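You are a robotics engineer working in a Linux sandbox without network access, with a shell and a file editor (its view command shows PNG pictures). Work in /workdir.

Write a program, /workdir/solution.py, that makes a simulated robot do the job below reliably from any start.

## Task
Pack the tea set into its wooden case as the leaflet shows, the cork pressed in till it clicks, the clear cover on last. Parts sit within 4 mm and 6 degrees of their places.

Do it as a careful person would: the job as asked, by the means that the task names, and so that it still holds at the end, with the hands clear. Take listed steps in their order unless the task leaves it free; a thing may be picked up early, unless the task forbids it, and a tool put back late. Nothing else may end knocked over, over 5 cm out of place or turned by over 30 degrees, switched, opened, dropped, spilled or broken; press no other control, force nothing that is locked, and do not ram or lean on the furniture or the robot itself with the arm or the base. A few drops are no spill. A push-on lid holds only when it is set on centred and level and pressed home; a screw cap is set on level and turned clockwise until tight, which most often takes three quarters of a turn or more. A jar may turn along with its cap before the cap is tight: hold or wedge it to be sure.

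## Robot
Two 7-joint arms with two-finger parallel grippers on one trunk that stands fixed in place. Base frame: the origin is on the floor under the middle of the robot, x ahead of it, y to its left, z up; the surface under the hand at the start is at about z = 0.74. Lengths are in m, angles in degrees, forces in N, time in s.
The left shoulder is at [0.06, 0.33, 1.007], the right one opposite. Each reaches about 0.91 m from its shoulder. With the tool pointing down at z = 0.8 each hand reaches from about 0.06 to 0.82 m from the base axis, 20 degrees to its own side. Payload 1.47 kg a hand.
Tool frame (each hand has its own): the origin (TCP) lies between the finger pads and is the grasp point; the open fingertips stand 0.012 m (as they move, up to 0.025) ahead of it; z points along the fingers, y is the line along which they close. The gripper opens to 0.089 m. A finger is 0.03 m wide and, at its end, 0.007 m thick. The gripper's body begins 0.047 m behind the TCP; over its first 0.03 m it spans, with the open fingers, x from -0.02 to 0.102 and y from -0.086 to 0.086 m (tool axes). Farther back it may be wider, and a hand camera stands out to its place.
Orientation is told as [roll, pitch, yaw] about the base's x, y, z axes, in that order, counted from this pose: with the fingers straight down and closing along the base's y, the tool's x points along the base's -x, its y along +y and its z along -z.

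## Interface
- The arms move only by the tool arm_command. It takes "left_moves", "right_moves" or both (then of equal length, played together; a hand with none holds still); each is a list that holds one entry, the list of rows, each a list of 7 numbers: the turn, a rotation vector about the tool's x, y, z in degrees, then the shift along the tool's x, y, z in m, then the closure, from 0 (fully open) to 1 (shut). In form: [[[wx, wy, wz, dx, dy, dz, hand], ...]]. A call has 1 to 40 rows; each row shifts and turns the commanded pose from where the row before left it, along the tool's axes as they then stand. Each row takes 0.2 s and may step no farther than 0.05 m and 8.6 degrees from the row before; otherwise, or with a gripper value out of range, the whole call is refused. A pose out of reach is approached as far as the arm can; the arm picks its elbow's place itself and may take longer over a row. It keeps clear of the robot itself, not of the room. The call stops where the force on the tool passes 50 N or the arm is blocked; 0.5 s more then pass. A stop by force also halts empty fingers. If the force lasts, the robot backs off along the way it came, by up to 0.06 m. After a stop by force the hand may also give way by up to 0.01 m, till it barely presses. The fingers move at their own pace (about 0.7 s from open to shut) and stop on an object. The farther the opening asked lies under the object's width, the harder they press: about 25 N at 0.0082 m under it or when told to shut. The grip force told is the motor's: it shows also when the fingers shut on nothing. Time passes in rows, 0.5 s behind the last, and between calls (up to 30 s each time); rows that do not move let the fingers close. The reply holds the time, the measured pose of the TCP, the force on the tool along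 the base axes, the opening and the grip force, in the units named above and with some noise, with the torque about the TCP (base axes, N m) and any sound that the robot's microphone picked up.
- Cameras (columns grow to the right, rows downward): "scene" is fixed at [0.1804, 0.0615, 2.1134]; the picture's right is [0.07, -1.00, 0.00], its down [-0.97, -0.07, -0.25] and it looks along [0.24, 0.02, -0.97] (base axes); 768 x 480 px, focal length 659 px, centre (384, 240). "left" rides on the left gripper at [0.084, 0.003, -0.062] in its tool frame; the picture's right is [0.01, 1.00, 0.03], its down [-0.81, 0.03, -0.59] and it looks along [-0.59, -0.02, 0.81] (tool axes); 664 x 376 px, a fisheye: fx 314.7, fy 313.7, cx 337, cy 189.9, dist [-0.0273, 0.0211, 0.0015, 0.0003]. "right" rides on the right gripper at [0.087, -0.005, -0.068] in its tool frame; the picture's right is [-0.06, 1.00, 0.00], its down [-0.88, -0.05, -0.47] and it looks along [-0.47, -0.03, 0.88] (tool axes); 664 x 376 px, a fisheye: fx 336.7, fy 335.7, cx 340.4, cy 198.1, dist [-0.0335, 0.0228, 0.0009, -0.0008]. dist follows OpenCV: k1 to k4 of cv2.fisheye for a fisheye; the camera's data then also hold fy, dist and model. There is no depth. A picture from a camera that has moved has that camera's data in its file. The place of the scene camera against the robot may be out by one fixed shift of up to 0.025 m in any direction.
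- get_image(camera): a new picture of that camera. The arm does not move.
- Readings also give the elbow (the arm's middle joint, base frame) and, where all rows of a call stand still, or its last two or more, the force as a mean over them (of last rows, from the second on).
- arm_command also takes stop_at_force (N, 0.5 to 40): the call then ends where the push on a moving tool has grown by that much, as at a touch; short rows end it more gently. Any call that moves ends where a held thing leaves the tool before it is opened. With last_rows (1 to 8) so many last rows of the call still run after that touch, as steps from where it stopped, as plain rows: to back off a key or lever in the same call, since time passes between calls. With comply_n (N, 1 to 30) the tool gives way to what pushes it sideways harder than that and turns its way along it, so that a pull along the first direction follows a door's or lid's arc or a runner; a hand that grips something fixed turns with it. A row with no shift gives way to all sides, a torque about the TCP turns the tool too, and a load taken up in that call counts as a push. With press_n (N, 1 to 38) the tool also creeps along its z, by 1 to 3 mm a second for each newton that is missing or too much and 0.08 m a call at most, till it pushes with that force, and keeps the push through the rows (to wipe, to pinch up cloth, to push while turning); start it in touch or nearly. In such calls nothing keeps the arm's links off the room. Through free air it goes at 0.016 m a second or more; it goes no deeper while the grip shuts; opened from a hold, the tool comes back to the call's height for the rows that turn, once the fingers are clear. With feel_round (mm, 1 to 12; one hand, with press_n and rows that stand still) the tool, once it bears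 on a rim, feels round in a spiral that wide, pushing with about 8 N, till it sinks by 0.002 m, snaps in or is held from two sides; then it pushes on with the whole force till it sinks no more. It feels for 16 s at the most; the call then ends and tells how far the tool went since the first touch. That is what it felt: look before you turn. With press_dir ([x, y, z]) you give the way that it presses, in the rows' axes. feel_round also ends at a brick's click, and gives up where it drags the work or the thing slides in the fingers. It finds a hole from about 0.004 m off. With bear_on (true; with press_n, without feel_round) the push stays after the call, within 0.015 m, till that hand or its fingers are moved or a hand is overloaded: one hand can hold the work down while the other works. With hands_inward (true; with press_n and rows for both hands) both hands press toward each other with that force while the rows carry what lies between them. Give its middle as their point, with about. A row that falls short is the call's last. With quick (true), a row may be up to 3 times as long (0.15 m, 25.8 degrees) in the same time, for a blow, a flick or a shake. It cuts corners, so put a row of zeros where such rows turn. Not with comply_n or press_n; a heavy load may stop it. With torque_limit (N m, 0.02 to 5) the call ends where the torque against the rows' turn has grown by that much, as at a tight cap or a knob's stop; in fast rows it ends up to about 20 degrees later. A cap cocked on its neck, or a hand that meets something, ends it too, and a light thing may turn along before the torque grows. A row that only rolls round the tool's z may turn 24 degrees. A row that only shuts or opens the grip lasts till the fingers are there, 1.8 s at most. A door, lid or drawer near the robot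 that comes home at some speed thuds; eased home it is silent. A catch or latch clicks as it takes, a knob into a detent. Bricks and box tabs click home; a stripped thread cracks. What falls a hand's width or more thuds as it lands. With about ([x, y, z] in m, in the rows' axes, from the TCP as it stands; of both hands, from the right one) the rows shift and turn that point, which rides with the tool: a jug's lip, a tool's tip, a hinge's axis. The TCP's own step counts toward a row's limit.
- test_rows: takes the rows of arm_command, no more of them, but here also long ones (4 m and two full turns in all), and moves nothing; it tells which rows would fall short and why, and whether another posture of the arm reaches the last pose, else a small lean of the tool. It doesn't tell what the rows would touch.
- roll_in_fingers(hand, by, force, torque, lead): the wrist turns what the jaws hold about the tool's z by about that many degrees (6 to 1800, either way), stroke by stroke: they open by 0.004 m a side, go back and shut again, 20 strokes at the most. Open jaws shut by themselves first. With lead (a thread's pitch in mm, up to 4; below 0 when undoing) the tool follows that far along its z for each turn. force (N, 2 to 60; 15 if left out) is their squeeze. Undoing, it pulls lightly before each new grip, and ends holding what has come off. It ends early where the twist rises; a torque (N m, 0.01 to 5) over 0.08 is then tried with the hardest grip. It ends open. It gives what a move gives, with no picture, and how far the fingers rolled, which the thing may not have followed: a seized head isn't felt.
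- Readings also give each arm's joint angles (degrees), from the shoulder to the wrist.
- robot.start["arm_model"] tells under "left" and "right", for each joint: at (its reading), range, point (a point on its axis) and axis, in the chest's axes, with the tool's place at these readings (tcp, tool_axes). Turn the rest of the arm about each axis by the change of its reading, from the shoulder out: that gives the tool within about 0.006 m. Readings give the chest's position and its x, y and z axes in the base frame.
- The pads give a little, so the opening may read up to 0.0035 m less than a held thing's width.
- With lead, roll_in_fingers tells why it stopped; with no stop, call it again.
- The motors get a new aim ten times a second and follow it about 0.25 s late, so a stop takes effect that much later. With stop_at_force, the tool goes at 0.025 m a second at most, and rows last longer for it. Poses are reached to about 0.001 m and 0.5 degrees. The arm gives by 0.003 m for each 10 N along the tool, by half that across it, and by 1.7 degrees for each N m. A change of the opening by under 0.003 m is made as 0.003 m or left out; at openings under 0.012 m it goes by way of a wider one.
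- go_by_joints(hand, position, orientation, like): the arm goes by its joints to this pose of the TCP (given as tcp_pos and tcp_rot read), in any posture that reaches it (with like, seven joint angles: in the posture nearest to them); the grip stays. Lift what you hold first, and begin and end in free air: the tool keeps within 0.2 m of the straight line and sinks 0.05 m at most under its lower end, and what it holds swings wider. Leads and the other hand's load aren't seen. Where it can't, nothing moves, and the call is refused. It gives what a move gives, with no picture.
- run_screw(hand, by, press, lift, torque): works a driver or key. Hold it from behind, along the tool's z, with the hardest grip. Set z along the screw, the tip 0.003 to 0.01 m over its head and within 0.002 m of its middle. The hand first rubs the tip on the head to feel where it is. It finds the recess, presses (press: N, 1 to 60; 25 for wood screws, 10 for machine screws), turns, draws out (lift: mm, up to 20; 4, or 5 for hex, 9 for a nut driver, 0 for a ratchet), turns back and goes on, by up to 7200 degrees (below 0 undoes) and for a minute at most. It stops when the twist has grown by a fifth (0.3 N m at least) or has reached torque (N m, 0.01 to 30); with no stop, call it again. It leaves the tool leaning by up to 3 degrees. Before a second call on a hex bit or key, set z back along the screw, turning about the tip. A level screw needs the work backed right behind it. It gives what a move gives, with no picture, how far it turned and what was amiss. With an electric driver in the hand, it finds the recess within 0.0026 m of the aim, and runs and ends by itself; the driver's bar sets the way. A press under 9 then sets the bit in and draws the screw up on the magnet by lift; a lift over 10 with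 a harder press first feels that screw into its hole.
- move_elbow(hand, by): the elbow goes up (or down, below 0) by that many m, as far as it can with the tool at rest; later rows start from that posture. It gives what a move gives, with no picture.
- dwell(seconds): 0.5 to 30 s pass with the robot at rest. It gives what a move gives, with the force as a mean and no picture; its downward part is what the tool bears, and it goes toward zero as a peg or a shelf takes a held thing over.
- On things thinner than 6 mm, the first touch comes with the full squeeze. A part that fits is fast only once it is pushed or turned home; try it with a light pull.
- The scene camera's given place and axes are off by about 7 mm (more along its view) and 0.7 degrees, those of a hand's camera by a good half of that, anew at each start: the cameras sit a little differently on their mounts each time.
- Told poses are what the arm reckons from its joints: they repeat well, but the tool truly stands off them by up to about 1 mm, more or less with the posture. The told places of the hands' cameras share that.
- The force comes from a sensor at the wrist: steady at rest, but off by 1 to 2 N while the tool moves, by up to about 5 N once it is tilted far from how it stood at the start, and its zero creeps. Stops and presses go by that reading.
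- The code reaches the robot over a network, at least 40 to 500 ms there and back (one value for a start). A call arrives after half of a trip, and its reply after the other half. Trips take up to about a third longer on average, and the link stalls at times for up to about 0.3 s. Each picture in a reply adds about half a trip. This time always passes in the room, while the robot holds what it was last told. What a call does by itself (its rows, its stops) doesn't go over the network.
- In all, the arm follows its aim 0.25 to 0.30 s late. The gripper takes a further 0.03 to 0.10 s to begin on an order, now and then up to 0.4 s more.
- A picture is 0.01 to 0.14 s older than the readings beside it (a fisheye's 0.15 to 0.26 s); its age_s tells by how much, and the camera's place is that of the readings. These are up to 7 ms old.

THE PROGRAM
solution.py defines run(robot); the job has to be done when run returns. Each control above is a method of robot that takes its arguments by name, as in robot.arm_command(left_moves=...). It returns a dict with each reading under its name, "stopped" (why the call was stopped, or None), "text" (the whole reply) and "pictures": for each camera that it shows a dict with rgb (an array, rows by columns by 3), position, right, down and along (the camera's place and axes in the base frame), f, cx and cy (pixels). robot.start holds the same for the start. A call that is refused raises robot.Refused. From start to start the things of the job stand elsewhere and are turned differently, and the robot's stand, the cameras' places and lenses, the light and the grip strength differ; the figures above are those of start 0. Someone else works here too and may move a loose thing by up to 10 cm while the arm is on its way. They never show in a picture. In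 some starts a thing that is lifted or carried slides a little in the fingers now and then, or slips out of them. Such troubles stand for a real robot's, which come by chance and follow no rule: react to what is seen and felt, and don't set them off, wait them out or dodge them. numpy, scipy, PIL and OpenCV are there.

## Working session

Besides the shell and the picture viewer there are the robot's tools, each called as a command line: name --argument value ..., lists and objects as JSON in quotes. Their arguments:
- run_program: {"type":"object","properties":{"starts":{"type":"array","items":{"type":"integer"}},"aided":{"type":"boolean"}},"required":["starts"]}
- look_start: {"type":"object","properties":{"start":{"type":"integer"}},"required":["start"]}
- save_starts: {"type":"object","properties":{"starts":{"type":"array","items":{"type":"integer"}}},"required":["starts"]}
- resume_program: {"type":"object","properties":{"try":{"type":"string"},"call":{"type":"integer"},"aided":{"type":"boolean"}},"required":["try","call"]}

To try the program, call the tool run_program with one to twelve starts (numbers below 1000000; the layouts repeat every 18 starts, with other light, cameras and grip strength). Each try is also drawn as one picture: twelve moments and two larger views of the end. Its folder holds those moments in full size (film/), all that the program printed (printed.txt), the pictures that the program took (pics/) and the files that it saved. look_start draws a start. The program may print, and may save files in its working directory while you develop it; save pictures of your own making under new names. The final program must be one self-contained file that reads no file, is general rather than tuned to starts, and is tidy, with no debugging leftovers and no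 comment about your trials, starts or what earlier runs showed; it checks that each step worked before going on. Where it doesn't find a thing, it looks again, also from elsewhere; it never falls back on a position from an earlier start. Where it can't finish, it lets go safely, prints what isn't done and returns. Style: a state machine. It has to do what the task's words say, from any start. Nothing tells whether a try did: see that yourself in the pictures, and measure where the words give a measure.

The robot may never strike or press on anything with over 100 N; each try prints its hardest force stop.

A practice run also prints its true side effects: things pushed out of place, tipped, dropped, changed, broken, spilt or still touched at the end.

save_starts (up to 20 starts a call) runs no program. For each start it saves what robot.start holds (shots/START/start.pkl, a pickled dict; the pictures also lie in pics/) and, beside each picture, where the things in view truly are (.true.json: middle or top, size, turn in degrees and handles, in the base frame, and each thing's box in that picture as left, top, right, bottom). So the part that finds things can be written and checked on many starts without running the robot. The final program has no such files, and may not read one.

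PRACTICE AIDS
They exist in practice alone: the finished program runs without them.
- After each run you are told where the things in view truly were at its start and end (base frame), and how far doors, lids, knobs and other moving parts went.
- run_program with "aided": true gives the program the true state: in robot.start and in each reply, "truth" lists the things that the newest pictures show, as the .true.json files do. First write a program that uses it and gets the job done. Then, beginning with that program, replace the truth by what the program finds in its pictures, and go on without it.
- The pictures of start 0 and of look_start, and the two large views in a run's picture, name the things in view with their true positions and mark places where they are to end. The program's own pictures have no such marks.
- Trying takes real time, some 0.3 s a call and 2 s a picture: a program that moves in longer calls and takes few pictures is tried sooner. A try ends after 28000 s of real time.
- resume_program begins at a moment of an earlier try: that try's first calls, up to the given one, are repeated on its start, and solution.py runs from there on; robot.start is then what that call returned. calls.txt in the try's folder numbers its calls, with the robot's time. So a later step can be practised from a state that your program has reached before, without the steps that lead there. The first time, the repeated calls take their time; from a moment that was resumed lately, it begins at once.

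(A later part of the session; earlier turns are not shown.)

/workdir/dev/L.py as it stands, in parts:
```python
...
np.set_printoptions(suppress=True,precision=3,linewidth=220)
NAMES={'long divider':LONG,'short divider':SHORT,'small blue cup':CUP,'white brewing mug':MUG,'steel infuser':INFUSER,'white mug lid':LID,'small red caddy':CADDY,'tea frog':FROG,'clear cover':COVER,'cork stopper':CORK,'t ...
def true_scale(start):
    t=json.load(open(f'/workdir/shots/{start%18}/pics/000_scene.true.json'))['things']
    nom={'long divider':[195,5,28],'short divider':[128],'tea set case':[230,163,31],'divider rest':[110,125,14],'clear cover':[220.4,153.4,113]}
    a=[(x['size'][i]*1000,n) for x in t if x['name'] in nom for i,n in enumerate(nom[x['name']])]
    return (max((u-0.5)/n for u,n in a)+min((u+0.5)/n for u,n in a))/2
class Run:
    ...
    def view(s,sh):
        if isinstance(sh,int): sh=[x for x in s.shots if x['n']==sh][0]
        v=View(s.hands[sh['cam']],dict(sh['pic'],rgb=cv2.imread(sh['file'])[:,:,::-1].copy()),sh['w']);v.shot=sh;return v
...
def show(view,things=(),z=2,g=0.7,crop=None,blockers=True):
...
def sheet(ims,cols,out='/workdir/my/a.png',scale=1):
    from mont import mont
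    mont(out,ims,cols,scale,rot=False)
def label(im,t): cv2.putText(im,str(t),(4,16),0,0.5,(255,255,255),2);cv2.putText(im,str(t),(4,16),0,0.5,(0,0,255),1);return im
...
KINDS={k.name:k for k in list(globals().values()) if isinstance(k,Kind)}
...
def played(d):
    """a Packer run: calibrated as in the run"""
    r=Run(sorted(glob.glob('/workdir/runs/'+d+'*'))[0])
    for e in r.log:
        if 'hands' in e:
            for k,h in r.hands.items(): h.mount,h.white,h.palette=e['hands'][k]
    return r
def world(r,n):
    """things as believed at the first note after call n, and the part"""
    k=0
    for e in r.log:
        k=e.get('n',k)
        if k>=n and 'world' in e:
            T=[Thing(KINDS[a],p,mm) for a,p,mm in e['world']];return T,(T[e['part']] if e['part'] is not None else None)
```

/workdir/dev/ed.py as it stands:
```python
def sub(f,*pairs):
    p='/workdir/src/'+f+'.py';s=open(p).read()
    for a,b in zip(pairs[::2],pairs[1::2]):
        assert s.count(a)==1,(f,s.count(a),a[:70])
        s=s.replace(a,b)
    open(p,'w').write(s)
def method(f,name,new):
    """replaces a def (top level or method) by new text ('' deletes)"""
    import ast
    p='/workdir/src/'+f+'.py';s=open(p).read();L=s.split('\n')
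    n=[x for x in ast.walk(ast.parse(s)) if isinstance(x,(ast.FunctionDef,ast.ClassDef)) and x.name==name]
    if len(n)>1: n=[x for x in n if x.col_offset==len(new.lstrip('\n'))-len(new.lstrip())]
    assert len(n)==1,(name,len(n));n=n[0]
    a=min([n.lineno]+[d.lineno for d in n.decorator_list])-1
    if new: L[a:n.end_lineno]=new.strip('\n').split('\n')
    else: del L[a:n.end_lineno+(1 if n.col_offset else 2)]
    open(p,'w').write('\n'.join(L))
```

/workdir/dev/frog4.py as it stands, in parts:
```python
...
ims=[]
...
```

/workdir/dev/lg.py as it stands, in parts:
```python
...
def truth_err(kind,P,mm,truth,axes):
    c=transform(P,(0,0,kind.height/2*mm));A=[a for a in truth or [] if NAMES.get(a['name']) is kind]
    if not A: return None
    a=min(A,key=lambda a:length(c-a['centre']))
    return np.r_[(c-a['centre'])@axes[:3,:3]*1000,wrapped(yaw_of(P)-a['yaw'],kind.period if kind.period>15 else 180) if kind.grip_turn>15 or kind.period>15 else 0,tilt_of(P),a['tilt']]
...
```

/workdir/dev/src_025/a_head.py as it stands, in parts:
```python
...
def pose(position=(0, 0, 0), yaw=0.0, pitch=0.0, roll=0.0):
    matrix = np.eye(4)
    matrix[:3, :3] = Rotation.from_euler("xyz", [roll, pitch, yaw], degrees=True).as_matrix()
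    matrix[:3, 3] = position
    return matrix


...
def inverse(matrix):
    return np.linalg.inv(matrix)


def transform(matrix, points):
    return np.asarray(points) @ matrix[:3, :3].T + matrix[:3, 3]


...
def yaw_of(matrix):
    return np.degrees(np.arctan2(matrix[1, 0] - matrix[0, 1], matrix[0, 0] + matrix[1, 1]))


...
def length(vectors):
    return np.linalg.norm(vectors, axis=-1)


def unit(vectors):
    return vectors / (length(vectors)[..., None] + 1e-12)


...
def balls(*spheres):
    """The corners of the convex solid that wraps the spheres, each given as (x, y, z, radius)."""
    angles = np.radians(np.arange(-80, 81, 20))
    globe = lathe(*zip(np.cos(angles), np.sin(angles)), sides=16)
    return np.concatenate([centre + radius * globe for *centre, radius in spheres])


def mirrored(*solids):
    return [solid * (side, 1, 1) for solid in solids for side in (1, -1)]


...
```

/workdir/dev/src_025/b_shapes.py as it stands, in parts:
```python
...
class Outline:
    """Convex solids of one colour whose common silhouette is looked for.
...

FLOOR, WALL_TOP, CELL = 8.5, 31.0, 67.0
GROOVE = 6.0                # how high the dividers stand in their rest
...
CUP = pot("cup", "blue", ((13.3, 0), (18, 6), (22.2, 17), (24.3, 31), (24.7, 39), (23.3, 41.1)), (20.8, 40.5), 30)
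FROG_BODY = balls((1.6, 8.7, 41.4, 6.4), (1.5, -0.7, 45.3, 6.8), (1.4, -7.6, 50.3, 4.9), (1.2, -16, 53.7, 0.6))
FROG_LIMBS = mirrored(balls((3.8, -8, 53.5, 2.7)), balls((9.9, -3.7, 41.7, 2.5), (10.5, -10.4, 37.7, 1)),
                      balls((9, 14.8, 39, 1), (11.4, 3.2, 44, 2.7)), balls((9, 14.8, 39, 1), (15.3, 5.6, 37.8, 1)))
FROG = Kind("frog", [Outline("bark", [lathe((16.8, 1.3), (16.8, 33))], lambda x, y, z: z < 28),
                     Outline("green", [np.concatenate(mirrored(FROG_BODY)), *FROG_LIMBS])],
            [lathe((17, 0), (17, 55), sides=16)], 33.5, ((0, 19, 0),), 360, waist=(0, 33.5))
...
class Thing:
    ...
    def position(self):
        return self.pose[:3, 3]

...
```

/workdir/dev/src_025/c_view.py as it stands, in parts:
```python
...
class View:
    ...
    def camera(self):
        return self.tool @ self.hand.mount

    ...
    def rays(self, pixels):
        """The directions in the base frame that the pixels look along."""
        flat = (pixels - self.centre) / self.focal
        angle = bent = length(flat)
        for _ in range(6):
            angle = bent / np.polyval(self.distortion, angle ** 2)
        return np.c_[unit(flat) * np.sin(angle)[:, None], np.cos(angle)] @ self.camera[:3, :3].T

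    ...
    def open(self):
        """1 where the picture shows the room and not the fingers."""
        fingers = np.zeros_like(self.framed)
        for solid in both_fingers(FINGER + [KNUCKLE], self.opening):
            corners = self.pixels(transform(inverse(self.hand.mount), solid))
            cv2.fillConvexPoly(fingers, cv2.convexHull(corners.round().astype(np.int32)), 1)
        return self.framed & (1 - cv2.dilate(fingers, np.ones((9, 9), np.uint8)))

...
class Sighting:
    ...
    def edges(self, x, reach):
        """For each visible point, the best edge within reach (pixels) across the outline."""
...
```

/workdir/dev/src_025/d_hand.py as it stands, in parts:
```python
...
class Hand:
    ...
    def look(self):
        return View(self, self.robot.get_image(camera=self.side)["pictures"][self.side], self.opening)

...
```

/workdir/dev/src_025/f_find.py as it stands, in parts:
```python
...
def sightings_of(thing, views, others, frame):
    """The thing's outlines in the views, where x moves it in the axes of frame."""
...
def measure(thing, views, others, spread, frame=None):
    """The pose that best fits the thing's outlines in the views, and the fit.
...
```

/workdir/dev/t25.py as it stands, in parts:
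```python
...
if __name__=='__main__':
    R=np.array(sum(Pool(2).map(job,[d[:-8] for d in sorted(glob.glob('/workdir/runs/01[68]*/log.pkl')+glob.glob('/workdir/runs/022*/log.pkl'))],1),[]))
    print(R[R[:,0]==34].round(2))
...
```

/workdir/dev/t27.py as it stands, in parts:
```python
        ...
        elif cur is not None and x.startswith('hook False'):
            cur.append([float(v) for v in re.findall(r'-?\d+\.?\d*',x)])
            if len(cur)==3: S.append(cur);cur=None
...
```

View /workdir/runs/025_start48/film.png

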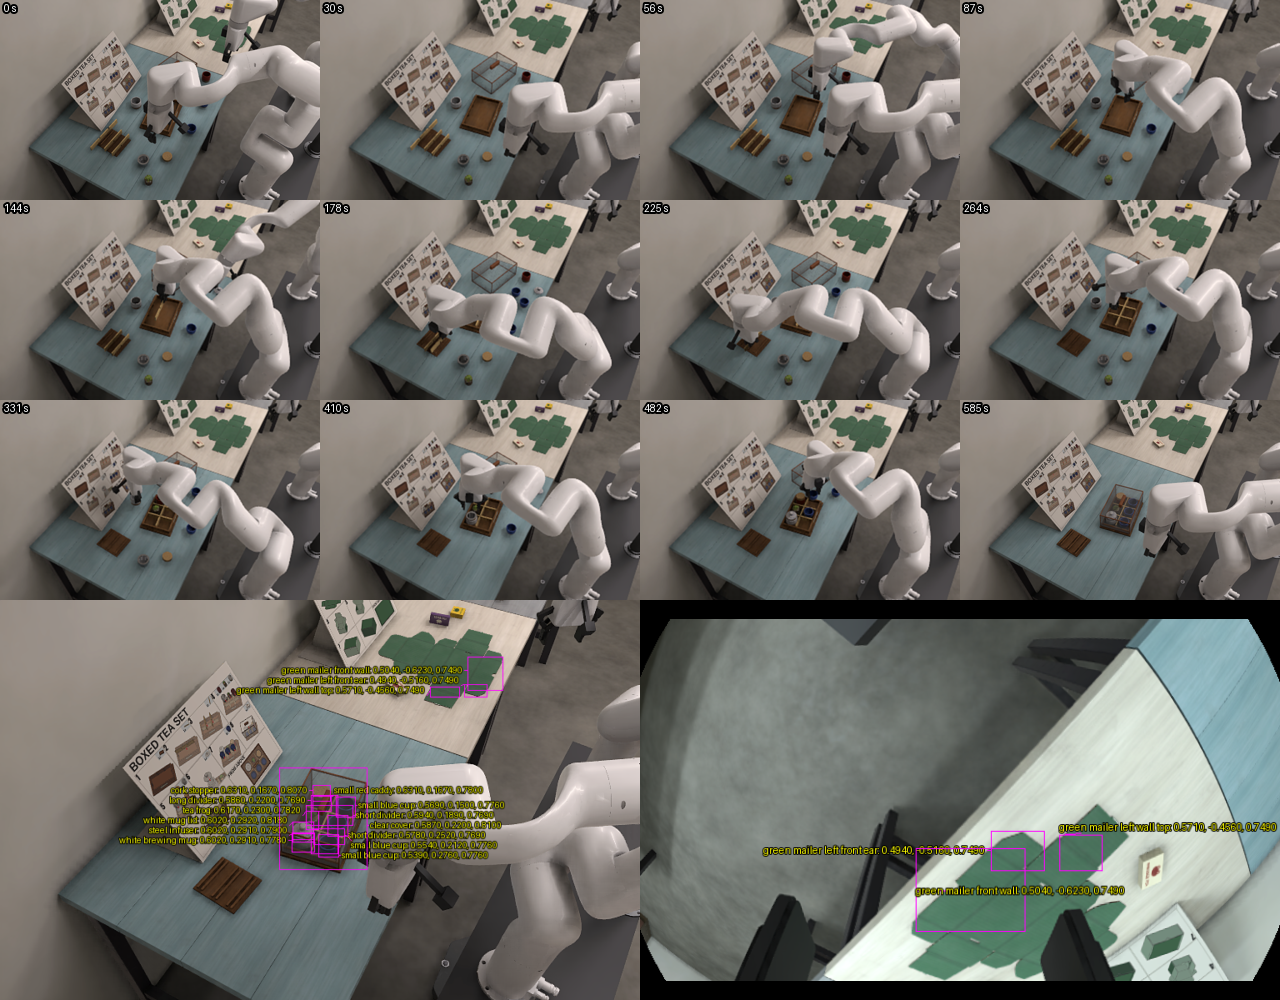

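```bash
cd /workdir; cat src/f_find.py
```

```text
# ---------------------------------------------------------------- finding the things

GOOD_FIT, FAIR_FIT = 0.55, 0.35     # the share of its outline that a standing and a fallen thing have to show


def edge_field(image):
    """Edges as complex numbers: the square of their strength, at twice their angle."""
    image = cv2.GaussianBlur(image, (0, 0), 0.7)
    down, right = np.gradient(np.atleast_3d(image), axis=(0, 1))
    return ((down + 1j * right) ** 2).sum(axis=2)


def correlated(image, kernel):
    return sum(cv2.filter2D(np.float32(part(image)), -1, np.float32(part(kernel)), borderType=cv2.BORDER_CONSTANT)
               for part in (np.real, np.imag) if part(kernel).any()) / np.abs(kernel).sum()


class Chart:
    """Top-down maps of a patch of the table, merged from several views."""

    def __init__(self, views, centre, halves, step):
        self.views, self.step = views, step
        axes = [np.arange(middle - half, middle + half, step) for middle, half in zip(centre, halves)]
        self.places = np.float32(np.dstack(np.meshgrid(*axes, [0], indexing="ij")))

    def merged(self, z, values):
        """The mean over the views of values(view, pixels) at height z; steep views count most."""
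        points, total, weight = self.places + UP * z, np.zeros(self.places.shape[:2]), 0
        for view in self.views:
            pixels = view.project(points)
            share = sample(view.open, pixels) * unit(view.camera[:3, 3] - points)[..., 2] ** 4
            total, weight = total + share * values(view, pixels), weight + share
        return total / (weight + 1e-12)

    def colour(self, z, name):
        return self.merged(z, lambda view, pixels: view.colour_at(name, pixels))

    def own_colour(self, z, name, solids):
        """The colour at height z. A view tells nothing where it is blocked or looks on to one of the solids."""
        points, values = self.places + UP * z, []
        for view in self.views:
            eye, pixels = view.camera[:3, 3], view.project(points)
            value = np.where(sample(view.open, pixels), view.colour_at(name, pixels), 0.3)
            strong = value > 0.3
            value[strong] = np.where(hidden(eye, eye + unit(points[strong] - eye), solids, 3 * MM), 0.3, value[strong])
            values.append(value)
        return np.mean(values, axis=0)

    def edges(self, z):
        def clear_edges(view, pixels):
            edges = edge_field(np.float32(sample(view.rgb, pixels)))
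            return edges / (np.abs(edges) + 20)
        return self.merged(z, clear_edges)

    def footprint(self, corners, yaw=0.0, grown=0.0):
        """A small map that is 1 under the corners' hull."""
        cells = transform(pose(yaw=yaw), corners)[:, :2] / self.step
        half = int(np.abs(cells).max() + 0.025 / self.step)
        planes = ConvexHull(cells).equations
        outside = (np.moveaxis(np.mgrid[-half:half + 1, -half:half + 1], 0, 2) @ planes[:, :2].T + planes[:, 2]).max(axis=2)
        return np.float32(np.clip(0.5 + grown / self.step - outside, 0, 1))

    def share(self, colour, corners, yaw=0.0):
        """At each place, how much of the footprint has the colour."""
        return correlated(colour, self.footprint(corners, yaw))

    def contrast(self, colour, corners, yaw=0.0, band=12 * MM):
        """At each place, how much more colour lies within the footprint than around it."""
        around = self.footprint(corners, yaw, band) - self.footprint(corners, yaw, 2 * MM)
        return self.share(colour, corners, yaw) - correlated(colour, around)

    def rim(self, edges, corners, yaw=0.0):
        """At each place, how well the edges follow the footprint's outline."""
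        return correlated(edges, edge_field(self.footprint(corners, yaw)))

    def peaks(self, scores, yaws, z, apart=(0.03, 0.03)):
        """The poses and scores of the peaks in the score maps (one for each yaw), best first."""
        best, turn = np.max(scores, axis=0), np.argmax(scores, axis=0)
        while best.max() > 0.15:
            cell = np.unravel_index(best.argmax(), best.shape)
            place = pose(self.places[cell] + UP * z, yaws[turn[cell]])
            yield place, best[cell]
            best = best * (np.abs(transform(inverse(place), self.places)[..., :2]) > apart).any(axis=2)


def sightings_of(thing, views, others, frame):
    """The thing's outlines in the views, where x moves it in the axes of frame."""
    local = scaled(inverse(frame) @ thing.pose, thing.mm)
    blockers = [solid for other in others if other is not thing and length(other.position - thing.position) < 0.25
                for solid in other.screens()]
    return [Sighting(view, outline, lambda x, to_camera=inverse(view.camera) @ frame: to_camera @ motion(x) @ local, blockers)
            for view in views for outline in thing.kind.outlines]


def measure(thing, views, others, spread, frame=None):
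    """The pose that best fits the thing's outlines in the views, and the fit.

    spread tells how far it may be shifted (mm) and turned (degrees) in the axes of frame.
    """
    frame = thing.pose if frame is None else frame
    spread = np.array(spread) * (MM, MM, MM, 1, 1, thing.kind.period > 15) + 1e-5
    sightings = sightings_of(thing, views, others, frame)
    found = fit(sightings, spread, (4, 2, 2))
    for start in [np.zeros(6)] + [side * step for step in np.diag(spread) for side in (1, -1)
                                  if step[:3].sum() > 1.6 * MM or step[3:].sum() > 2.5]:
        if found.support < 0.9 and len(views) < 3:
            found = max(found, fit(sightings, spread, (8, 4, 2, 2), start),
                        key=lambda entry: entry.support - 0.02 * length(entry.x / spread))
    return frame @ motion(found.x) @ inverse(frame) @ thing.pose, found


def measure_at_rest(thing, views, others):
    """Measures a thing that is not held. One that stands upright keeps its height."""
    if not thing.upright:
        return measure(thing.all_round(), views, others, (2, 2, 2, 2, 2, 2))
    place, found = measure(thing, views, others, (3, 3, 0.3, 0, 0, 2))
    return standing(place, thing.position[2]), found


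def facing_pose(thing, views, others):
    """The thing's pose, turned the way in which it best fits the views."""
    fits = [measure(replace(thing, pose=thing.pose @ pose(yaw=turn)), views, others, (1, 1, 0.3, 0, 0, 15))
            for turn in range(0, 360, 40)]
    return standing(max(fits, key=lambda entry: entry[1].support)[0], thing.position[2])


def arm_offset(side, view, held):
    """The shift that makes the other hand's view agree with the fingers of the hand that holds a part."""
    fingers = Sighting(side, finger_outline(view.opening), lambda x: inverse(side.camera) @ shifted(view.tool, -x),
                       held.solids())
    found = fit([fingers], [1.5 * MM] * 3, (6, 3, 2))
    arm_offset.f = found
    return found.x * (found.support > 0.6)


def standing(place, z):
    """The upright pose at height z that is nearest to a fitted one."""
    return pose((*place[:2, 3], z), yaw_of(place))


def nearest_views(views, position, count=4):
    showing = [view for view in views if sample(view.open, view.project(position[None]))[0]]
    return sorted(showing, key=lambda view: length(view.camera[:3, 3] - position))[:count]


def find_case(views, z):
    chart = Chart(views, (0.5, 0.1), (0.45, 0.75), 6 * MM)
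    wood, yaws = chart.colour(z + 0.02, "wood"), np.arange(-180, 0, 3)
    found = []
    for mm in np.arange(0.88, 1.13, 0.04) * MM:
        scores = [chart.contrast(wood, slab(120, 85, 0, 0) * mm, yaw) for yaw in yaws]
        found += [(score, Thing(CASE, place, mm)) for place, score in islice(chart.peaks(scores, yaws, z), 1)]
    score, case = max(found, key=lambda entry: entry[0], default=(0, None))
    if score < 0.4:
        raise Trouble("the case is not to be seen")
    return case


def find_leaflet(views, case):
    """The leaflet, which stands beyond the case and faces the robot."""
    z, middle = case.position[2], case.position + (0.2, 0, 0)
    chart = Chart(views, middle, (0.4, 0.45), 6 * MM)
    table, yaws = chart.colour(z, "table"), np.arange(-126, -53, 3)
    beyond = (np.abs(chart.places[..., :2] - middle[:2]) < (0.12, 0.2)).all(axis=2)
    scores = [beyond * chart.contrast(-table, block((-0.21, 0.21), (0, 0.1), (0,)), yaw, 20 * MM) for yaw in yaws]
    return [Thing(LEAFLET, place, MM) for place, _ in islice(chart.peaks(scores, yaws, z), 1)]


def divider_spots(chart, corners, z):
    """Looks closely at the places with tan lines for the top edge of a standing divider."""
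    top = z + corners[:, 2].max()
    tan, yaws = chart.colour(top, "tan"), np.arange(0, 180, 5)
    lines = chart.peaks([chart.contrast(tan, corners * (1, 2, 0), yaw) for yaw in yaws], yaws, z, (0.12, 0.09))
    for place, _ in islice(lines, 5):
        patch = Chart(nearest_views(chart.views, place[:3, 3], 8), place[:3, 3], (0.19, 0.19), 1.25 * MM)
        tan, edges, turns = patch.colour(top, "tan"), patch.edges(top), yaw_of(place) + np.arange(-20, 20, 0.8)
        scores = [patch.rim(edges, corners, yaw) * patch.share(tan, corners, yaw) ** 2 for yaw in turns]
        yield from islice(patch.peaks(scores, turns, z, corners.max(axis=0)[:2] + 2 * MM), 5)


def spots(chart, kind, case):
    """Poses on the table where the chart shows something like a part of this kind."""
    z, mm, yaws = case.position[2], case.mm, [0]
    if kind is COVER:
        handle, frame, yaws = chart.colour(z + 106 * mm, "wood"), chart.edges(z + 90 * mm), np.arange(0, 180, 2)
        scores = [chart.contrast(handle, slab(35, 7, 0, 0) * mm, yaw) / 3
                  + chart.rim(frame, slab(109, 75.5, 0, 0) * mm, yaw) for yaw in yaws]
    elif kind in DIVIDERS:
        return sorted(divider_spots(chart, kind.corners * mm, z + GROOVE * mm), key=lambda spot: -spot[1])
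    elif kind is FROG:
        scores = [chart.contrast(chart.colour(z + 44 * mm, "green"), lathe((13 * mm, 0)))]
    else:
        level, disc = z + (11 if kind is LID else kind.height - 1) * mm, lathe((kind.radius * mm, 0))
        scores = [chart.rim(chart.edges(level), disc) * np.sqrt(np.abs(chart.share(chart.colour(level, kind.colour), disc)))]
    return chart.peaks(scores, yaws, z, kind.halves * mm + 2 * MM)


def find_parts(kinds, chart, case, known):
    """Things of the wanted kinds in the chart, apart from the known ones; the best fits win."""
    def crowded(thing, others):
        return any(other.kind.outlines and overlap(thing, other) for other in others)

    candidates = []
    for kind in set(kinds):
        for place, score in islice(spots(chart, kind, case), {COVER: 2, SHORT: 14}.get(kind, 7)):
            thing = Thing(kind, place, case.mm)
            views = nearest_views(chart.views, thing.position)
            if views and not crowded(thing, known):
                if kind is FROG:
                    thing.pose = facing_pose(thing, views, known)
                thing.pose, found = measure(thing, views, known, (4, 4, 0, 0, 0, 2))
                thing.dbg = (score, found.support)
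                if found.support > 0.45:
                    candidates.append((found.support + min(score, 0.6) / 2, thing))
    wanted, parts = list(kinds), []
    for _, thing in sorted(candidates, key=lambda entry: (entry[1].kind is SHORT, -entry[0])):
        if thing.kind in wanted and not crowded(thing, parts):
            wanted.remove(thing.kind)
            parts.append(thing)
    find_parts.c = candidates
    return parts


def main_colour(kind):
    return {CORK: "tan", FROG: "green"}.get(kind, kind.outlines and kind.colour)


def likely_poses(kind, chart, case, known, count=1200):
    """Poses, turned any way, in which a part fills the space that has its colour; best first."""
    outline, random = kind.outlines[-1 if kind in (FROG, COVER) else 0], np.random.default_rng(0)
    colour = main_colour(kind)
    levels = case.position[2] + 0.09 * (kind is COVER) + np.arange(0, 0.115, chart.step)
    places = chart.places[:, :, None] + UP * levels[:, None]
    alike = [solid for thing in known if thing.kind is LEAFLET or main_colour(thing.kind) == colour != "wood" for solid in thing.solids()]
    volume = np.dstack([chart.own_colour(z, colour, alike) ** 2 for z in levels])

    corners = np.concatenate(outline.solids)
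    corners = corners[corners[:, 2] > 12] if kind in (MUG, CADDY, CUP) else corners
    centre = (corners.max(axis=0) + corners.min(axis=0)) / 2
    cloud = random.uniform(-1, 1, (4000, 3)) * (corners.max(axis=0) - centre + 9)
    planes = faces(np.r_[corners, corners - UP * 9 * (kind is INFUSER)] - centre)
    depth = (cloud @ planes[:, :3].T + planes[:, 3]).max(axis=1)
    probes = np.r_[cloud[depth < 0][:80], cloud[(depth > 3) & (depth < 9)][:80]] * case.mm

    def score(positions, turns):
        cells = (probes @ turns.as_matrix().transpose(0, 2, 1) + positions[:, None] - places[0, 0, 0]) / chart.step
        values = map_coordinates(volume, cells.transpose(2, 0, 1), order=1)
        return values[:, :80].mean(axis=1) - 0.6 * values[:, 80:].mean(axis=1)

    broad = grey_opening(volume, (int(0.07 / chart.step),) * 2 + (1,)) * (colour == "grey")
    weights = (volume - broad).ravel().astype(float) ** 3 + 1e-9
    positions = random.choice(places.reshape(-1, 3), count, p=weights / weights.sum())
    tumbled = (random.uniform(size=(count, 1)) < 0.75) & (kind is not COVER)
    turns = Rotation.from_quat(random.normal(size=(count, 4)) * np.where(tumbled, 1, (0.1, 0.1, 1, 1)))
    scores = score(positions, turns)
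    for size in np.geomspace(12 * MM, 1.5 * MM, 90):
        sizes = size * random.uniform(size=(2, count, 1))
        moved = positions + sizes[0] * random.normal(size=(count, 3))
        turned = turns * Rotation.from_rotvec(sizes[1] * random.normal(size=(count, 3)) / (0.025, *[length(probes).max()] * 2))
        trial = score(moved, turned)
        better = (trial > scores) & ((kind is not COVER) | (turned.as_matrix()[:, 2, 2] > 0.8))
        positions[better], turns[better], scores[better] = moved[better], turned[better], trial[better]
    return [motion(np.r_[positions[k], turns[k].as_rotvec(degrees=True)]) @ pose(-centre * case.mm) for k in np.argsort(-scores)]


def find_fallen(kind, chart, case, known, guesses):
    """The pose in which a part best fits the views, wherever and however it lies, or None."""
    solids = [solid for thing in known if thing.kind is not REST for solid in thing.solids()] + [table_solid(case)]
    middle = pose(UP * kind.height * (0.9 if kind is COVER else 0.5) * case.mm)
    marks = np.r_[block((0,), (0,), (0, kind.height / 2, kind.height)), block((0,), (kind.halves[1],), (0,))[:kind is FROG]]
    body = kind.corners if kind is COVER else np.r_[kind.skin, marks]

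    def sunk(thing):
        return max(0, -clearance(thing.points(body), solids) / MM - 2.5)

    def settled(thing, reaches):
        found = fit(sightings_of(thing.all_round(), chart.views, known, thing.pose @ middle), [0.01] * 3 + [20] * 3, reaches)
        thing = replace(thing, pose=thing.pose @ middle @ motion(found.x) @ inverse(middle))
        return found.support * found.count / (found.count + 40) - 0.03 * sunk(thing), thing

    def alike(thing, other):
        return (other.kind is kind and length(thing.points(marks) - other.points(marks)).max() < 8 * MM
                and (kind.period != 180 or abs(thing.pose[:, 0] @ other.pose[:, 0]) > 0.99))

    def distinct(things, count):
        kept = []
        for thing in things:
            if len(kept) < count and sunk(thing) < 6 + kind.radius / 6 and not any(alike(thing, other) for other in kept + known):
                kept.append(thing)
        return kept

    things = [Thing(kind, place, case.mm) for place in guesses + likely_poses(kind, chart, case, known)]
    turns = {COVER: [pose(roll=roll) for roll in range(-16, 17, 8)], FROG: [pose(yaw=yaw) for yaw in range(0, 360, 72)]}
    flips = [middle @ turn @ inverse(middle) for turn in turns.get(kind, [pose(), pose(roll=180)])]
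    for count, reaches in ((40, (12, 7, 3)), (8, (7, 4, 2, 2))):
        fits = [settled(replace(thing, pose=thing.pose @ flip), reaches) for thing in distinct(things, count) for flip in flips]
        fits.sort(key=lambda entry: -entry[0])
        things = [thing for _, thing in fits]
    find_fallen.fits = fits
    return next((levelled(thing.pose, case) for merit, thing in fits if merit > FAIR_FIT and distinct([thing], 1)), None)


def levelled(place, case):
    """A pose that is nearly upright is made so, on the table or the case's floor if it is about there."""
    levels = case.position[2] + np.array([0, FLOOR]) * case.mm
    z = next((level for level in levels if abs(level - place[2, 3]) < 1.5 * MM), place[2, 3])
    return standing(place, z) if tilt_of(place) < 3 else place


def table_solid(case):
    return np.array([[0, 0, 1, -case.position[2]]])


def overlap(thing, other):
    """Whether the middle of either thing lies within the footprint of the other."""
    return any(np.all(np.abs(transform(inverse(b.pose), a.position)[:2]) < b.kind.halves * b.mm + 2 * MM)
               for a, b in ((thing, other), (other, thing)))
```

```bash
cd /workdir/dev; cat > t28.py <<'E'
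from lg import *
for d in sorted(glob.glob('/workdir/runs/01[68]*/log.pkl')+glob.glob('/workdir/runs/025*/log.pkl')):
    o=[];truth=None;s,log=pickle.load(open(d,'rb'))
    for e in log:
        truth=e.get('truth',truth)
        if e['call']!='note' or 'world' not in e: continue
        x=e['text'];name=e['world'][e['part']][0] if e['part'] is not None else ''
        if (name=='frog' and x.split()[0] in ('locate','held','check')) or x.startswith('review frog'):
            k,P,mm=[w for w in e['world'] if w[0]=='frog'][0];E=truth_err(FROG,P,mm,truth,e['world'][0][1])
            o.append('%s %s'%(x[0],'?' if E is None else '%.1f'%E[3])+('(%.1f)'%yaw_of(inverse(e['world'][0][1])@P) if x[0] in 'cr' else ''))
    print(d.split('/')[-2][1:].replace('_start',':'),' '.join(o))
E
python3 t28.py
```

```text
16:19 l 57.0 l 57.0 h 57.4 h 57.3 c 57.3(0.0)
16:22 l 109.0 l 109.0 h 108.9 h 108.9 c 107.0(0.0)
16:23 l -173.0 l -173.0 h -172.2 h -172.2 c -171.3(-0.0)
16:24 l 166.0 l 166.0 h 168.5 h 168.5 h 168.5 h 168.0 h 168.0 h 168.5 h 168.6 h 168.6 h 168.5 h 168.1 h 168.0 h 168.3 h 168.3 h 168.3 h 168.3 h 168.3 h 168.2 h 168.3 c 169.0(101.6) l 169.0 l 169.0 h 168.7 h 169.2 c 168.4(-0.0)
16:25 l 87.0 l 87.0 h 82.8 h 82.8 c 80.9(-0.0)
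16:3 l -3.0 l -3.0 h -8.4 h -8.4 c -8.3(0.0)
18:26 l 1.5 l 2.1 h 1.1 h 1.9 c 1.6(1.5) r 0.3(0.1)
18:27 l -0.6 l -1.6 h -2.5 h -2.5 c 0.5(1.8) r 0.8(2.1)
18:28 l 0.4 l 1.3 h 1.5 h 2.0 c 1.4(-1.0) r 2.1(-0.4)
18:29 l 2.3 l 2.1 l 1.8 h 6.3 h 6.3 c 3.6(-3.8) l 0.8 l 0.7
18:30 
18:31 l 1.2 l 0.1 h -0.6 h -0.6 c -0.4(1.1) r -0.8(0.7)
18:32 
18:33 l 0.7 l 0.5 h 1.0 h 1.1 c 1.3(1.2) r 1.1(0.9)
18:34 
18:35 l -3.9 l -1.9 h -1.8 h -1.8 c -0.5(1.2) r 0.2(2.1)
25:38 l 1.4 l 1.5 h 1.2 h 1.3 c 1.2(0.1) r 1.6(0.5)
25:42 l 0.7 l 0.6 h 1.2 h 1.2 c 0.5(-0.7) r 0.3(-0.7)
25:43 l 2.8 l 2.4 h 2.7 h 2.7 c 2.2(-1.4) r 2.9(-0.8) r 1.6(-2.1)
25:44 l 2.2 l -0.4 h -1.1 h -1.1 c -0.0(1.1) r 0.9(2.0)
25:45 l 0.0 l -1.9 h -2.3 h -2.3 c -1.5(1.7) r -0.3(2.9)
25:46 l -0.0 l 0.0 h 0.1 h 0.1 c 1.1(0.0) r 1.1(0.0) r 1.6(0.5)
25:47 l 1.0 l 1.4 l 1.7 h 1.5 h 1.5 c 1.2(-0.5) r 0.9(-0.7)
25:48 l -4.4 l -4.0 h -4.3 h -4.3 c -4.4(0.8) r -0.9(4.3)
25:49 l 1.0 l 1.4 h 5.9 h 5.9 c 1.9(-5.0) l -0.6 l 0.5 h 0.9 h 0.8 c 0.0(-0.8) r 0.1(-0.9)
25:50 l 1.7 l 1.7 h 1.6 h 1.6 c 1.3(-0.3) r 0.6(-1.0)
```

```bash
cd /workdir/dev; cat frog4.py | head -60; cat > t29.py <<'E'
"""collect frog views with truth"""
from lg import *
from multiprocessing import Pool
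cv2.setNumThreads(1)
def job(d):
    o=[];r=played(d.split('/')[-1])
    for sh in r.shots:
        st=[s for s in sh['stack'] if s in ('locate','sight','check','review')]
        if not st: continue
        W=world(r,sh['n'])
        if not W: continue
        T,part=W
        if st[0]!='review' and (part is None or part.kind is not FROG): continue
        A=[a for a in sh['truth'] or [] if a['name']=='tea frog']
        if not A or A[0]['tilt']>3: continue
        f=[t for t in T if t.kind is FROG][0]
        if length(f.position[:2]-A[0]['centre'][:2])>0.003: continue
        f.pose=f.pose@pose(yaw=A[0]['yaw']-yaw_of(f.pose))
        v=r.view(sh);del v.shot;v.hand=copy(v.hand);v.hand.robot=None
        o.append((r.n,d.split('/')[-1][:3],sh['n'],st[0],v,f.pose,f.mm,[(t.kind.name,t.pose,t.mm) for t in T if t is not f]))
    return o
if __name__=='__main__':
    R=sum(map(job,[d[:-8] for d in sorted(glob.glob('/workdir/runs/01[4568]*/log.pkl')+glob.glob('/workdir/runs/02[25]*/log.pkl'))]),[])
    pickle.dump(R,open('../my/frogs.pkl','wb'));print(len(R))
E
python3 t29.py; cat > t30.py <<'E'
from lg import *
R=pickle.load(open('../my/frogs.pkl','rb'))
E=[];ims=[]
for n,run,k,st,v,P,mm,O in R:
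    f=Thing(FROG,P,mm);O=[Thing(KINDS[a],p,m) for a,p,m in O]
    Q,F=measure(f,[v],O,(1,1,0.3,0,0,8));E.append((st,F.x[5],F.support,F.count))
    if run=='025' and n in (48,43,45): ims.append(label(show(v,[replace(f,pose=Q)],z=2,crop=(200,200)),'%s %.1f'%(st,F.x[5])))
for s in ('locate','sight','check','review'):
    A=np.array([e[1:] for e in E if e[0]==s]);print(s,len(A),A.mean(0),A[:,0].std(),np.abs(A[:,0]).max())
sheet(ims,7)
E
python3 t30.py
```

```text
from L import *
ims=[]
def marks(v,t,oth,z=3,size=(300,330)):
    im=cv2.resize((255*(v.rgb[:,:,::-1]/255.)**.7).astype(np.uint8),None,fx=z,fy=z,interpolation=cv2.INTER_CUBIC)
    for o in t.kind.outlines:
        s=Sighting(v,o,lambda x:inverse(v.camera)@scaled(t.pose,t.mm),[s for u in oth if u.kind not in(COVER,LEAFLET,REST) for s in u.solids()]);_,px,n=s.expected(0);_,f,n,w=s.edges(0,2)
        for u,g in zip((px+.5)*z-.5,(w>0.2)&(length(f-px)<1.2)): cv2.circle(im,(int(u[0]*16),int(u[1]*16)),20,(0,255,255) if g else (0,0,255),-1,cv2.LINE_AA,4)
    c=(v.project(t.points([[0,0,t.kind.height*.6]]))[0]+.5)*z
    return cv2.getRectSubPix(im,size,(float(c[0]),float(c[1])))[::-1,::-1].copy()
if __name__=='__main__':
  for d in sorted(glob.glob('/workdir/runs/016_*/log.pkl')):
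    r=played(d.split('/')[-2]);o=[];k=0
    for sh in r.shots:
        if sh['stack'][0] not in('locate','check','aim'): continue
        w=world(r,sh['n']);a=[x for x in sh['truth'] or [] if x['name']=='tea frog']
        if not w or not a or w[1] is None or w[1].kind is not FROG: continue
        k+=1
        if k>4 and sh['stack'][0]!='check': continue
        T,p=w;v=r.view(sh);oth=[t for t in T if t is not p]
        p.pose=p.pose@pose(yaw=a[0]['yaw']-yaw_of(p.pose)+2)
        if sh['stack'][0]=='aim': p.pose,f=measure(p,[v],oth,(2,0.3,1,0.1,3,0.2),v.tool@pose((0,0,0.015)))
        else: p.pose=standing(p.pose,a[0]['foot_top_z'][0]);p.pose,f=measure(p,[v],oth,(3,3,0.3,0,0,2))
        o.append('%s y%.0f s%.2f %s'%(sh['stack'][0][0],wrapped(yaw_of(p.pose)-a[0]['yaw']),f.support,(1000*(p.points((0,0,27.1))-a[0]['centre'])@v.tool[:3,:3]).round(1)))
        if k in(2,4) or k>4: ims.append(marks(v,p,oth))
    print(r.n,' | '.join(o))
  sheet(ims[:12],4)
203
locate 64 [ 0.231  0.706 85.922] 1.5071184400391693 4.309180053937504
sight 70 [ 0.04   0.653 60.243] 2.990532197401442 7.705021457482935
check 27 [ 0.276  0.671 75.667] 1.1000212889033423 2.3643300610157763
review 42 [ 0.541  0.749 61.071] 1.5130003640154932 4.191972174772014
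```

View /workdir/my/a.png

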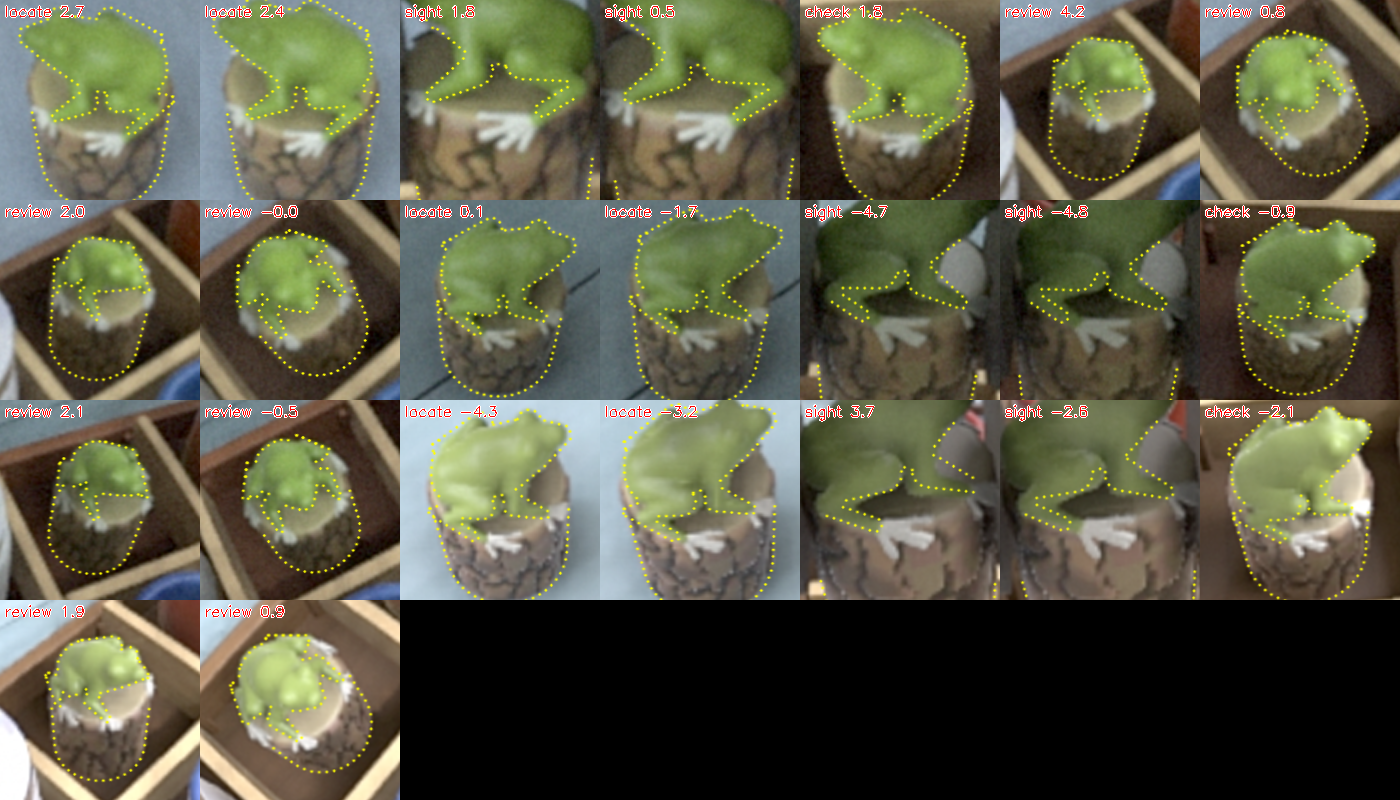

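```bash
cd /workdir/dev; cat > t31.py <<'E'
from lg import *
R=[r for r in pickle.load(open('../my/frogs.pkl','rb')) if r[3]!='sight']
S=np.array([(1.6,8.7,41.4,6.4),(1.5,-0.7,45.3,6.8),(1.4,-7.6,50.3,4.9),(1.2,-16,53.7,0.6),(3.8,-8,53.5,2.7),(9.9,-3.7,41.7,2.5),(10.5,-10.4,37.7,1),(9,14.8,39,1),(11.4,3.2,44,2.7),(15.3,5.6,37.8,1),(6,-2,44,2.5),(4,11,40,3.5)],float)
H=[([0,1],0),([1,2],0),([2,3],0),([4],1),([5,6],1),([5,10],1),([7,8],1),([8,11],1),([7,9],1)]
def hulls(): 
    for I,m in H:
        for sg in ([(1,),(-1,)] if m else [(1,-1)]): yield [(i,s) for i in I for s in sg]
def build(): FROG.outlines[1].solids=[balls(*[S[i]*(s,1,1,1) for i,s in h]) for h in hulls()]
D=[(st,v,Thing(FROG,P,mm),[Thing(KINDS[a],p,m) for a,p,m in O]) for n,run,k,st,v,P,mm,O in R]
a=np.linspace(0,2*np.pi,90,endpoint=False)
for it,reach in enumerate((4,3,3,3,2,2,2,2)):
    build();A=np.eye(S.size)*2;b=np.zeros(S.size);tot=[]
    for st,v,f,O in D:
        f.pose,F=measure(f,[v],O,(1,1,0.1,0,0,0))
        s=sightings_of(f,[v],O,f.pose)[1];pt,px,_,w=s.edges(np.zeros(6),reach)
        if not len(pt): continue
        ray=v.rays(px)@f.pose[:3,:3];eye=transform(inverse(f.pose),v.camera[:3,3])/f.mm
        u=unit(np.cross(ray,(1,.1,0)));N=u[:,None]*np.cos(a)[:,None]+np.cross(ray,u)[:,None]*np.sin(a)[:,None]
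        best=np.full(len(ray),1e9);J=np.zeros((len(ray),S.size));k=np.arange(len(ray))
        for h in hulls():
            C=np.array([S[i]*(s,1,1,1) for i,s in h]);d=N@(eye-C[:,:3]).T-C[:,3];j=d.argmin(2);d=d.min(2);m=d.argmax(1);d=d[k,m]
            for q in np.where(d<best)[0]:
                dd=N[q,m[q]]@(eye-C[:,:3]).T-C[:,3];o=np.argsort(dd)[:2];t=np.cross(ray[q],N[q,m[q]]);tt=(C[o,:3]-eye)@t
                W=[1,0] if len(o)<2 or tt[0]*tt[1]>0 or dd[o[1]]-dd[o[0]]>.5 else np.abs(tt[::-1])/np.abs(tt).sum()
                J[q]=0
                for z,ww in zip(o,W): i,s=h[z];J[q,4*i:4*i+4]-=ww*np.r_[N[q,m[q]]*(s,1,1),1]
            best=np.minimum(best,d)
        w=w/(1+(best/.5)**2);A+=J.T*w@J;b-=J.T@(w*best);tot.append(F.support)
    S+=np.linalg.solve(A,b).reshape(-1,4)*1.3;S[:,3]=np.maximum(S[:,3],.6);S[:,0]=np.abs(S[:,0]);print(it,np.mean(tot))
print(S.round(1).tolist());build();E=[]
for st,v,f,O in D:
    for off in (-4,4):
        Q,F=measure(replace(f,pose=f.pose@pose(yaw=off)),[v],O,(1,1,0.3,0,0,8));E.append((st,F.x[5]+off,F.support,F.count))
for s in ('locate','check','review'):
    A=np.array([e[1:] for e in E if e[0]==s]);print(s,len(A),A.mean(0),A[:,0].std(),np.abs(A[:,0]).max())
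E
time python3 t31.py
```

```text
0 0.6930416846796628
1 0.7715808104569317
2 0.792699228200318
3 0.7945768681310568
4 0.7992483408777712
5 0.7990167531367915
6 0.8011001397254529
7 0.8039554771025521
[[0.7, 10.6, 41.3, 4.8], [2.6, 0.6, 44.7, 5.5], [1.7, -7.4, 49.6, 4.5], [0.0, -13.7, 52.4, 2.4], [3.6, -7.7, 52.7, 2.8], [10.6, -3.6, 40.9, 1.6], [10.5, -9.5, 37.6, 1.3], [9.5, 14.4, 37.7, 0.6], [11.1, 3.4, 43.6, 2.5], [15.2, 5.4, 36.9, 1.2], [5.1, -4.1, 45.2, 2.9], [3.3, 10.9, 40.4, 3.9]]
locate 128 [  0.088   0.826 116.039] 0.518126265252793 1.628375513958233
check 54 [  0.323   0.759 101.741] 0.5732197611395813 1.6911897996214091
review 84 [ 0.143  0.828 82.583] 0.8953047362567862 2.231589076267892
real	3m37.032s
user	3m33.018s
sys	0m0.321s
```

```bash
cd /workdir/dev; cat > e1.py <<'E'
from ed import *
sub('b_shapes','''FROG_BODY = balls((1.6, 8.7, 41.4, 6.4), (1.5, -0.7, 45.3, 6.8), (1.4, -7.6, 50.3, 4.9), (1.2, -16, 53.7, 0.6))
FROG_LIMBS = mirrored(balls((3.8, -8, 53.5, 2.7)), balls((9.9, -3.7, 41.7, 2.5), (10.5, -10.4, 37.7, 1)),
                      balls((9, 14.8, 39, 1), (11.4, 3.2, 44, 2.7)), balls((9, 14.8, 39, 1), (15.3, 5.6, 37.8, 1)))
''','','Outline("green", [np.concatenate(mirrored(FROG_BODY)), *FROG_LIMBS])','Outline("green", frog_figure())',
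'''FLOOR, WALL_TOP, CELL =''','''def frog_figure():
    """The frog on its stump, facing -y."""
    rump, belly, eye = (0.7, 10.6, 41.3, 4.8), (2.6, 0.6, 44.7, 5.5), (3.6, -7.7, 52.7, 2.8)
    head, snout = (1.7, -7.4, 49.6, 4.5), (0, -13.7, 52.4, 2.4)
    shoulder, elbow, wrist = (5.1, -4.1, 45.2, 2.9), (10.6, -3.6, 40.9, 1.6), (10.5, -9.5, 37.6, 1.3)
    hip, knee = (3.3, 10.9, 40.4, 3.9), (11.1, 3.4, 43.6, 2.5)
    heel, toes = (9.5, 14.4, 37.7, 0.6), (15.2, 5.4, 36.9, 1.2)
    trunk = [np.concatenate(mirrored(balls(*ends))) for ends in ((rump, belly), (belly, head), (head, snout))]
    limbs = [balls(*ends) for ends in ((shoulder, elbow), (elbow, wrist), (hip, knee), (knee, heel), (heel, toes))]
    return trunk + mirrored(balls(eye), *limbs)


FLOOR, WALL_TOP, CELL =''')
sub('f_find','(3, 3, 0.3, 0, 0, 2))','(3, 3, 0.3, 0, 0, 8 if thing.kind is FROG else 2))')
E
python3 e1.py; cat > t32.py <<'E'
from lg import *
for d in sorted(sum([glob.glob('/workdir/runs/'+p+'*/log.pkl') for p in sys.argv[1].split(',')],[])):
    s,log=pickle.load(open(d,'rb'));o=[];tag='';P=[];mm=true_scale(int(d.split('start')[-1][:-8]));c=None
    for e in log:
        if e['call']=='note':
            x=e['text']
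            if x.startswith('state'): tag=x[6:]
            if x.startswith('push '): P.append([float(v) for v in re.findall(r'-?\d+\.?\d*',x)])
            if x.startswith('pushed'): o.append('PUSH n%d F%s tool%s'%(len(P),np.round(P[-2][6:9]) if len(P)>1 else '',np.round(np.array(P[-1][3:5])-P[0][3:5],1)));P=[]
        elif e['call']=='get_image' and tag.strip() in('check caddy','check cork','aim infuser','review'):
            A={a['name']:a for a in e['truth']};c=A.get('tea set case',c)
            if 'small red caddy' in A and (not o or o[-1][:8]!=tag[:8]):
                o.append(tag[:8]+str((transform(inverse(pose(c['centre'],c['yaw'])),A['small red caddy']['centre'])[:2]*1000-np.array([67,33.5])*mm).round(1)))
    print(d.split('/')[-2][1:].replace('_start',':'),re.sub(r'\s+',' ',' '.join(o[:5])).replace('check ','').replace('aim infu','').replace('[ ','['))
E
python3 t32.py 018,025; python3 lg.py 025_start38 'push|review c[ao]'
```

```text
18:26 ca[0.5 -0. ] co[0.8 0.9] [-0.4 -2.9] co[0.8 0.9]
18:27 ca[0.2 -0.8] co[1. 0.4] [-0.2 -3. ] co[1.2 -0.5]
18:28 ca[0.2 -0.4] co[-0.1 0.5] [-0.1 0.5]
18:29 ca[-0.3 0.8]
18:30 
18:31 ca[-0.5 0.4] co[-0. -0.5] [0.9 -4.5] co[-0. -0.5]
18:32 
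18:33 ca[-1. -0.2] co[-1.1 0.8] [-2.1 0.8]
18:34 
18:35 ca[-0.4 1.1] co[-0.4 0.1] [1.7 -3.8] co[0.6 1.2]
25:38 ca[-0.8 1.7] co[-0.1 2.5] PUSH n6 F[-0. 1. 26.] tool[-0.6 0.1] [-0.1 2.5]
25:42 ca[0.1 0.2] co[1.1 0.4] PUSH n7 F[0. -1. 22.] tool[-0.7 -0.1] [1.1 0.4]
25:43 ca[0.1 -0.1] co[0.1 -0.1] PUSH n5 F[-0. 0. 18.] tool[-0.9 0.4] [1.1 -0.4]
25:44 ca[-1.7 -0.4] co[-0.7 -0.7] PUSH n5 F[-1. 1. 19.] tool[-1.2 0. ] [-1. -1.7]
25:45 ca[0. 0.2] co[0. 0.2] PUSH n7 F[0. -0. 23.] tool[-1. 0.2] [0. 0.2]
25:46 ca[1.2 -0.1] co[1.2 -0.1] PUSH n7 F[2. 0. 20.] tool[-0.5 -0.5] [1.2 -0.1]
25:47 ca[-0.3 0.8] co[1.8 1.3] PUSH n3 F[-0. 1. 9.] tool[-0.1 -0.1] [1.8 1.3]
25:48 ca[-0.6 0.4] co[-0.9 -0.6] PUSH n7 F[-1. 1. 23.] tool[-0.7 -0.4] [-1.1 -1.6]
25:49 ca[-0. -0.5] co[-0. -0.5] PUSH n2 F[0. -0. 5.] tool[0. 0.2] [-0. -0.5]
25:50 ca[-0.7 0.5] co[-1.4 -0.2] PUSH n4 F[-1. 0. 12.] tool[0. 0.1] [-1.4 -0.2]
== 025_start38
206 push [-1. 0.2 -3. ] [550.7 211.1 828.4] [0 0 5.3] False  
207 push [-2.1 0.7 -6. ] [550.6 211. 828.3] [0.4 -0.1 10.5] False  
208 push [-3. 1.1 -9. ] [550.7 210.9 828.2] [-0.6 -0.3 16. ] False  
209 push [-4.3 1.4 -12. ] [550.7 211. 828.1] [-1.1 0.1 21.2] False  
210 push [-5.8 1.9 -15. ] [550.4 210.9 827.8] [-0.3 0.8 25.6] False  
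211 push [-7. 2.7 -18. ] [550.1 211.2 827.1] [-1. 0.5 29.4] True  
212 pushed [550.4 211.2 827.4] [0.1 -0.2 1. ] True  
310 review caddy 0.76 26 0.54   
310 review cork 0.89 145 0.06   
```

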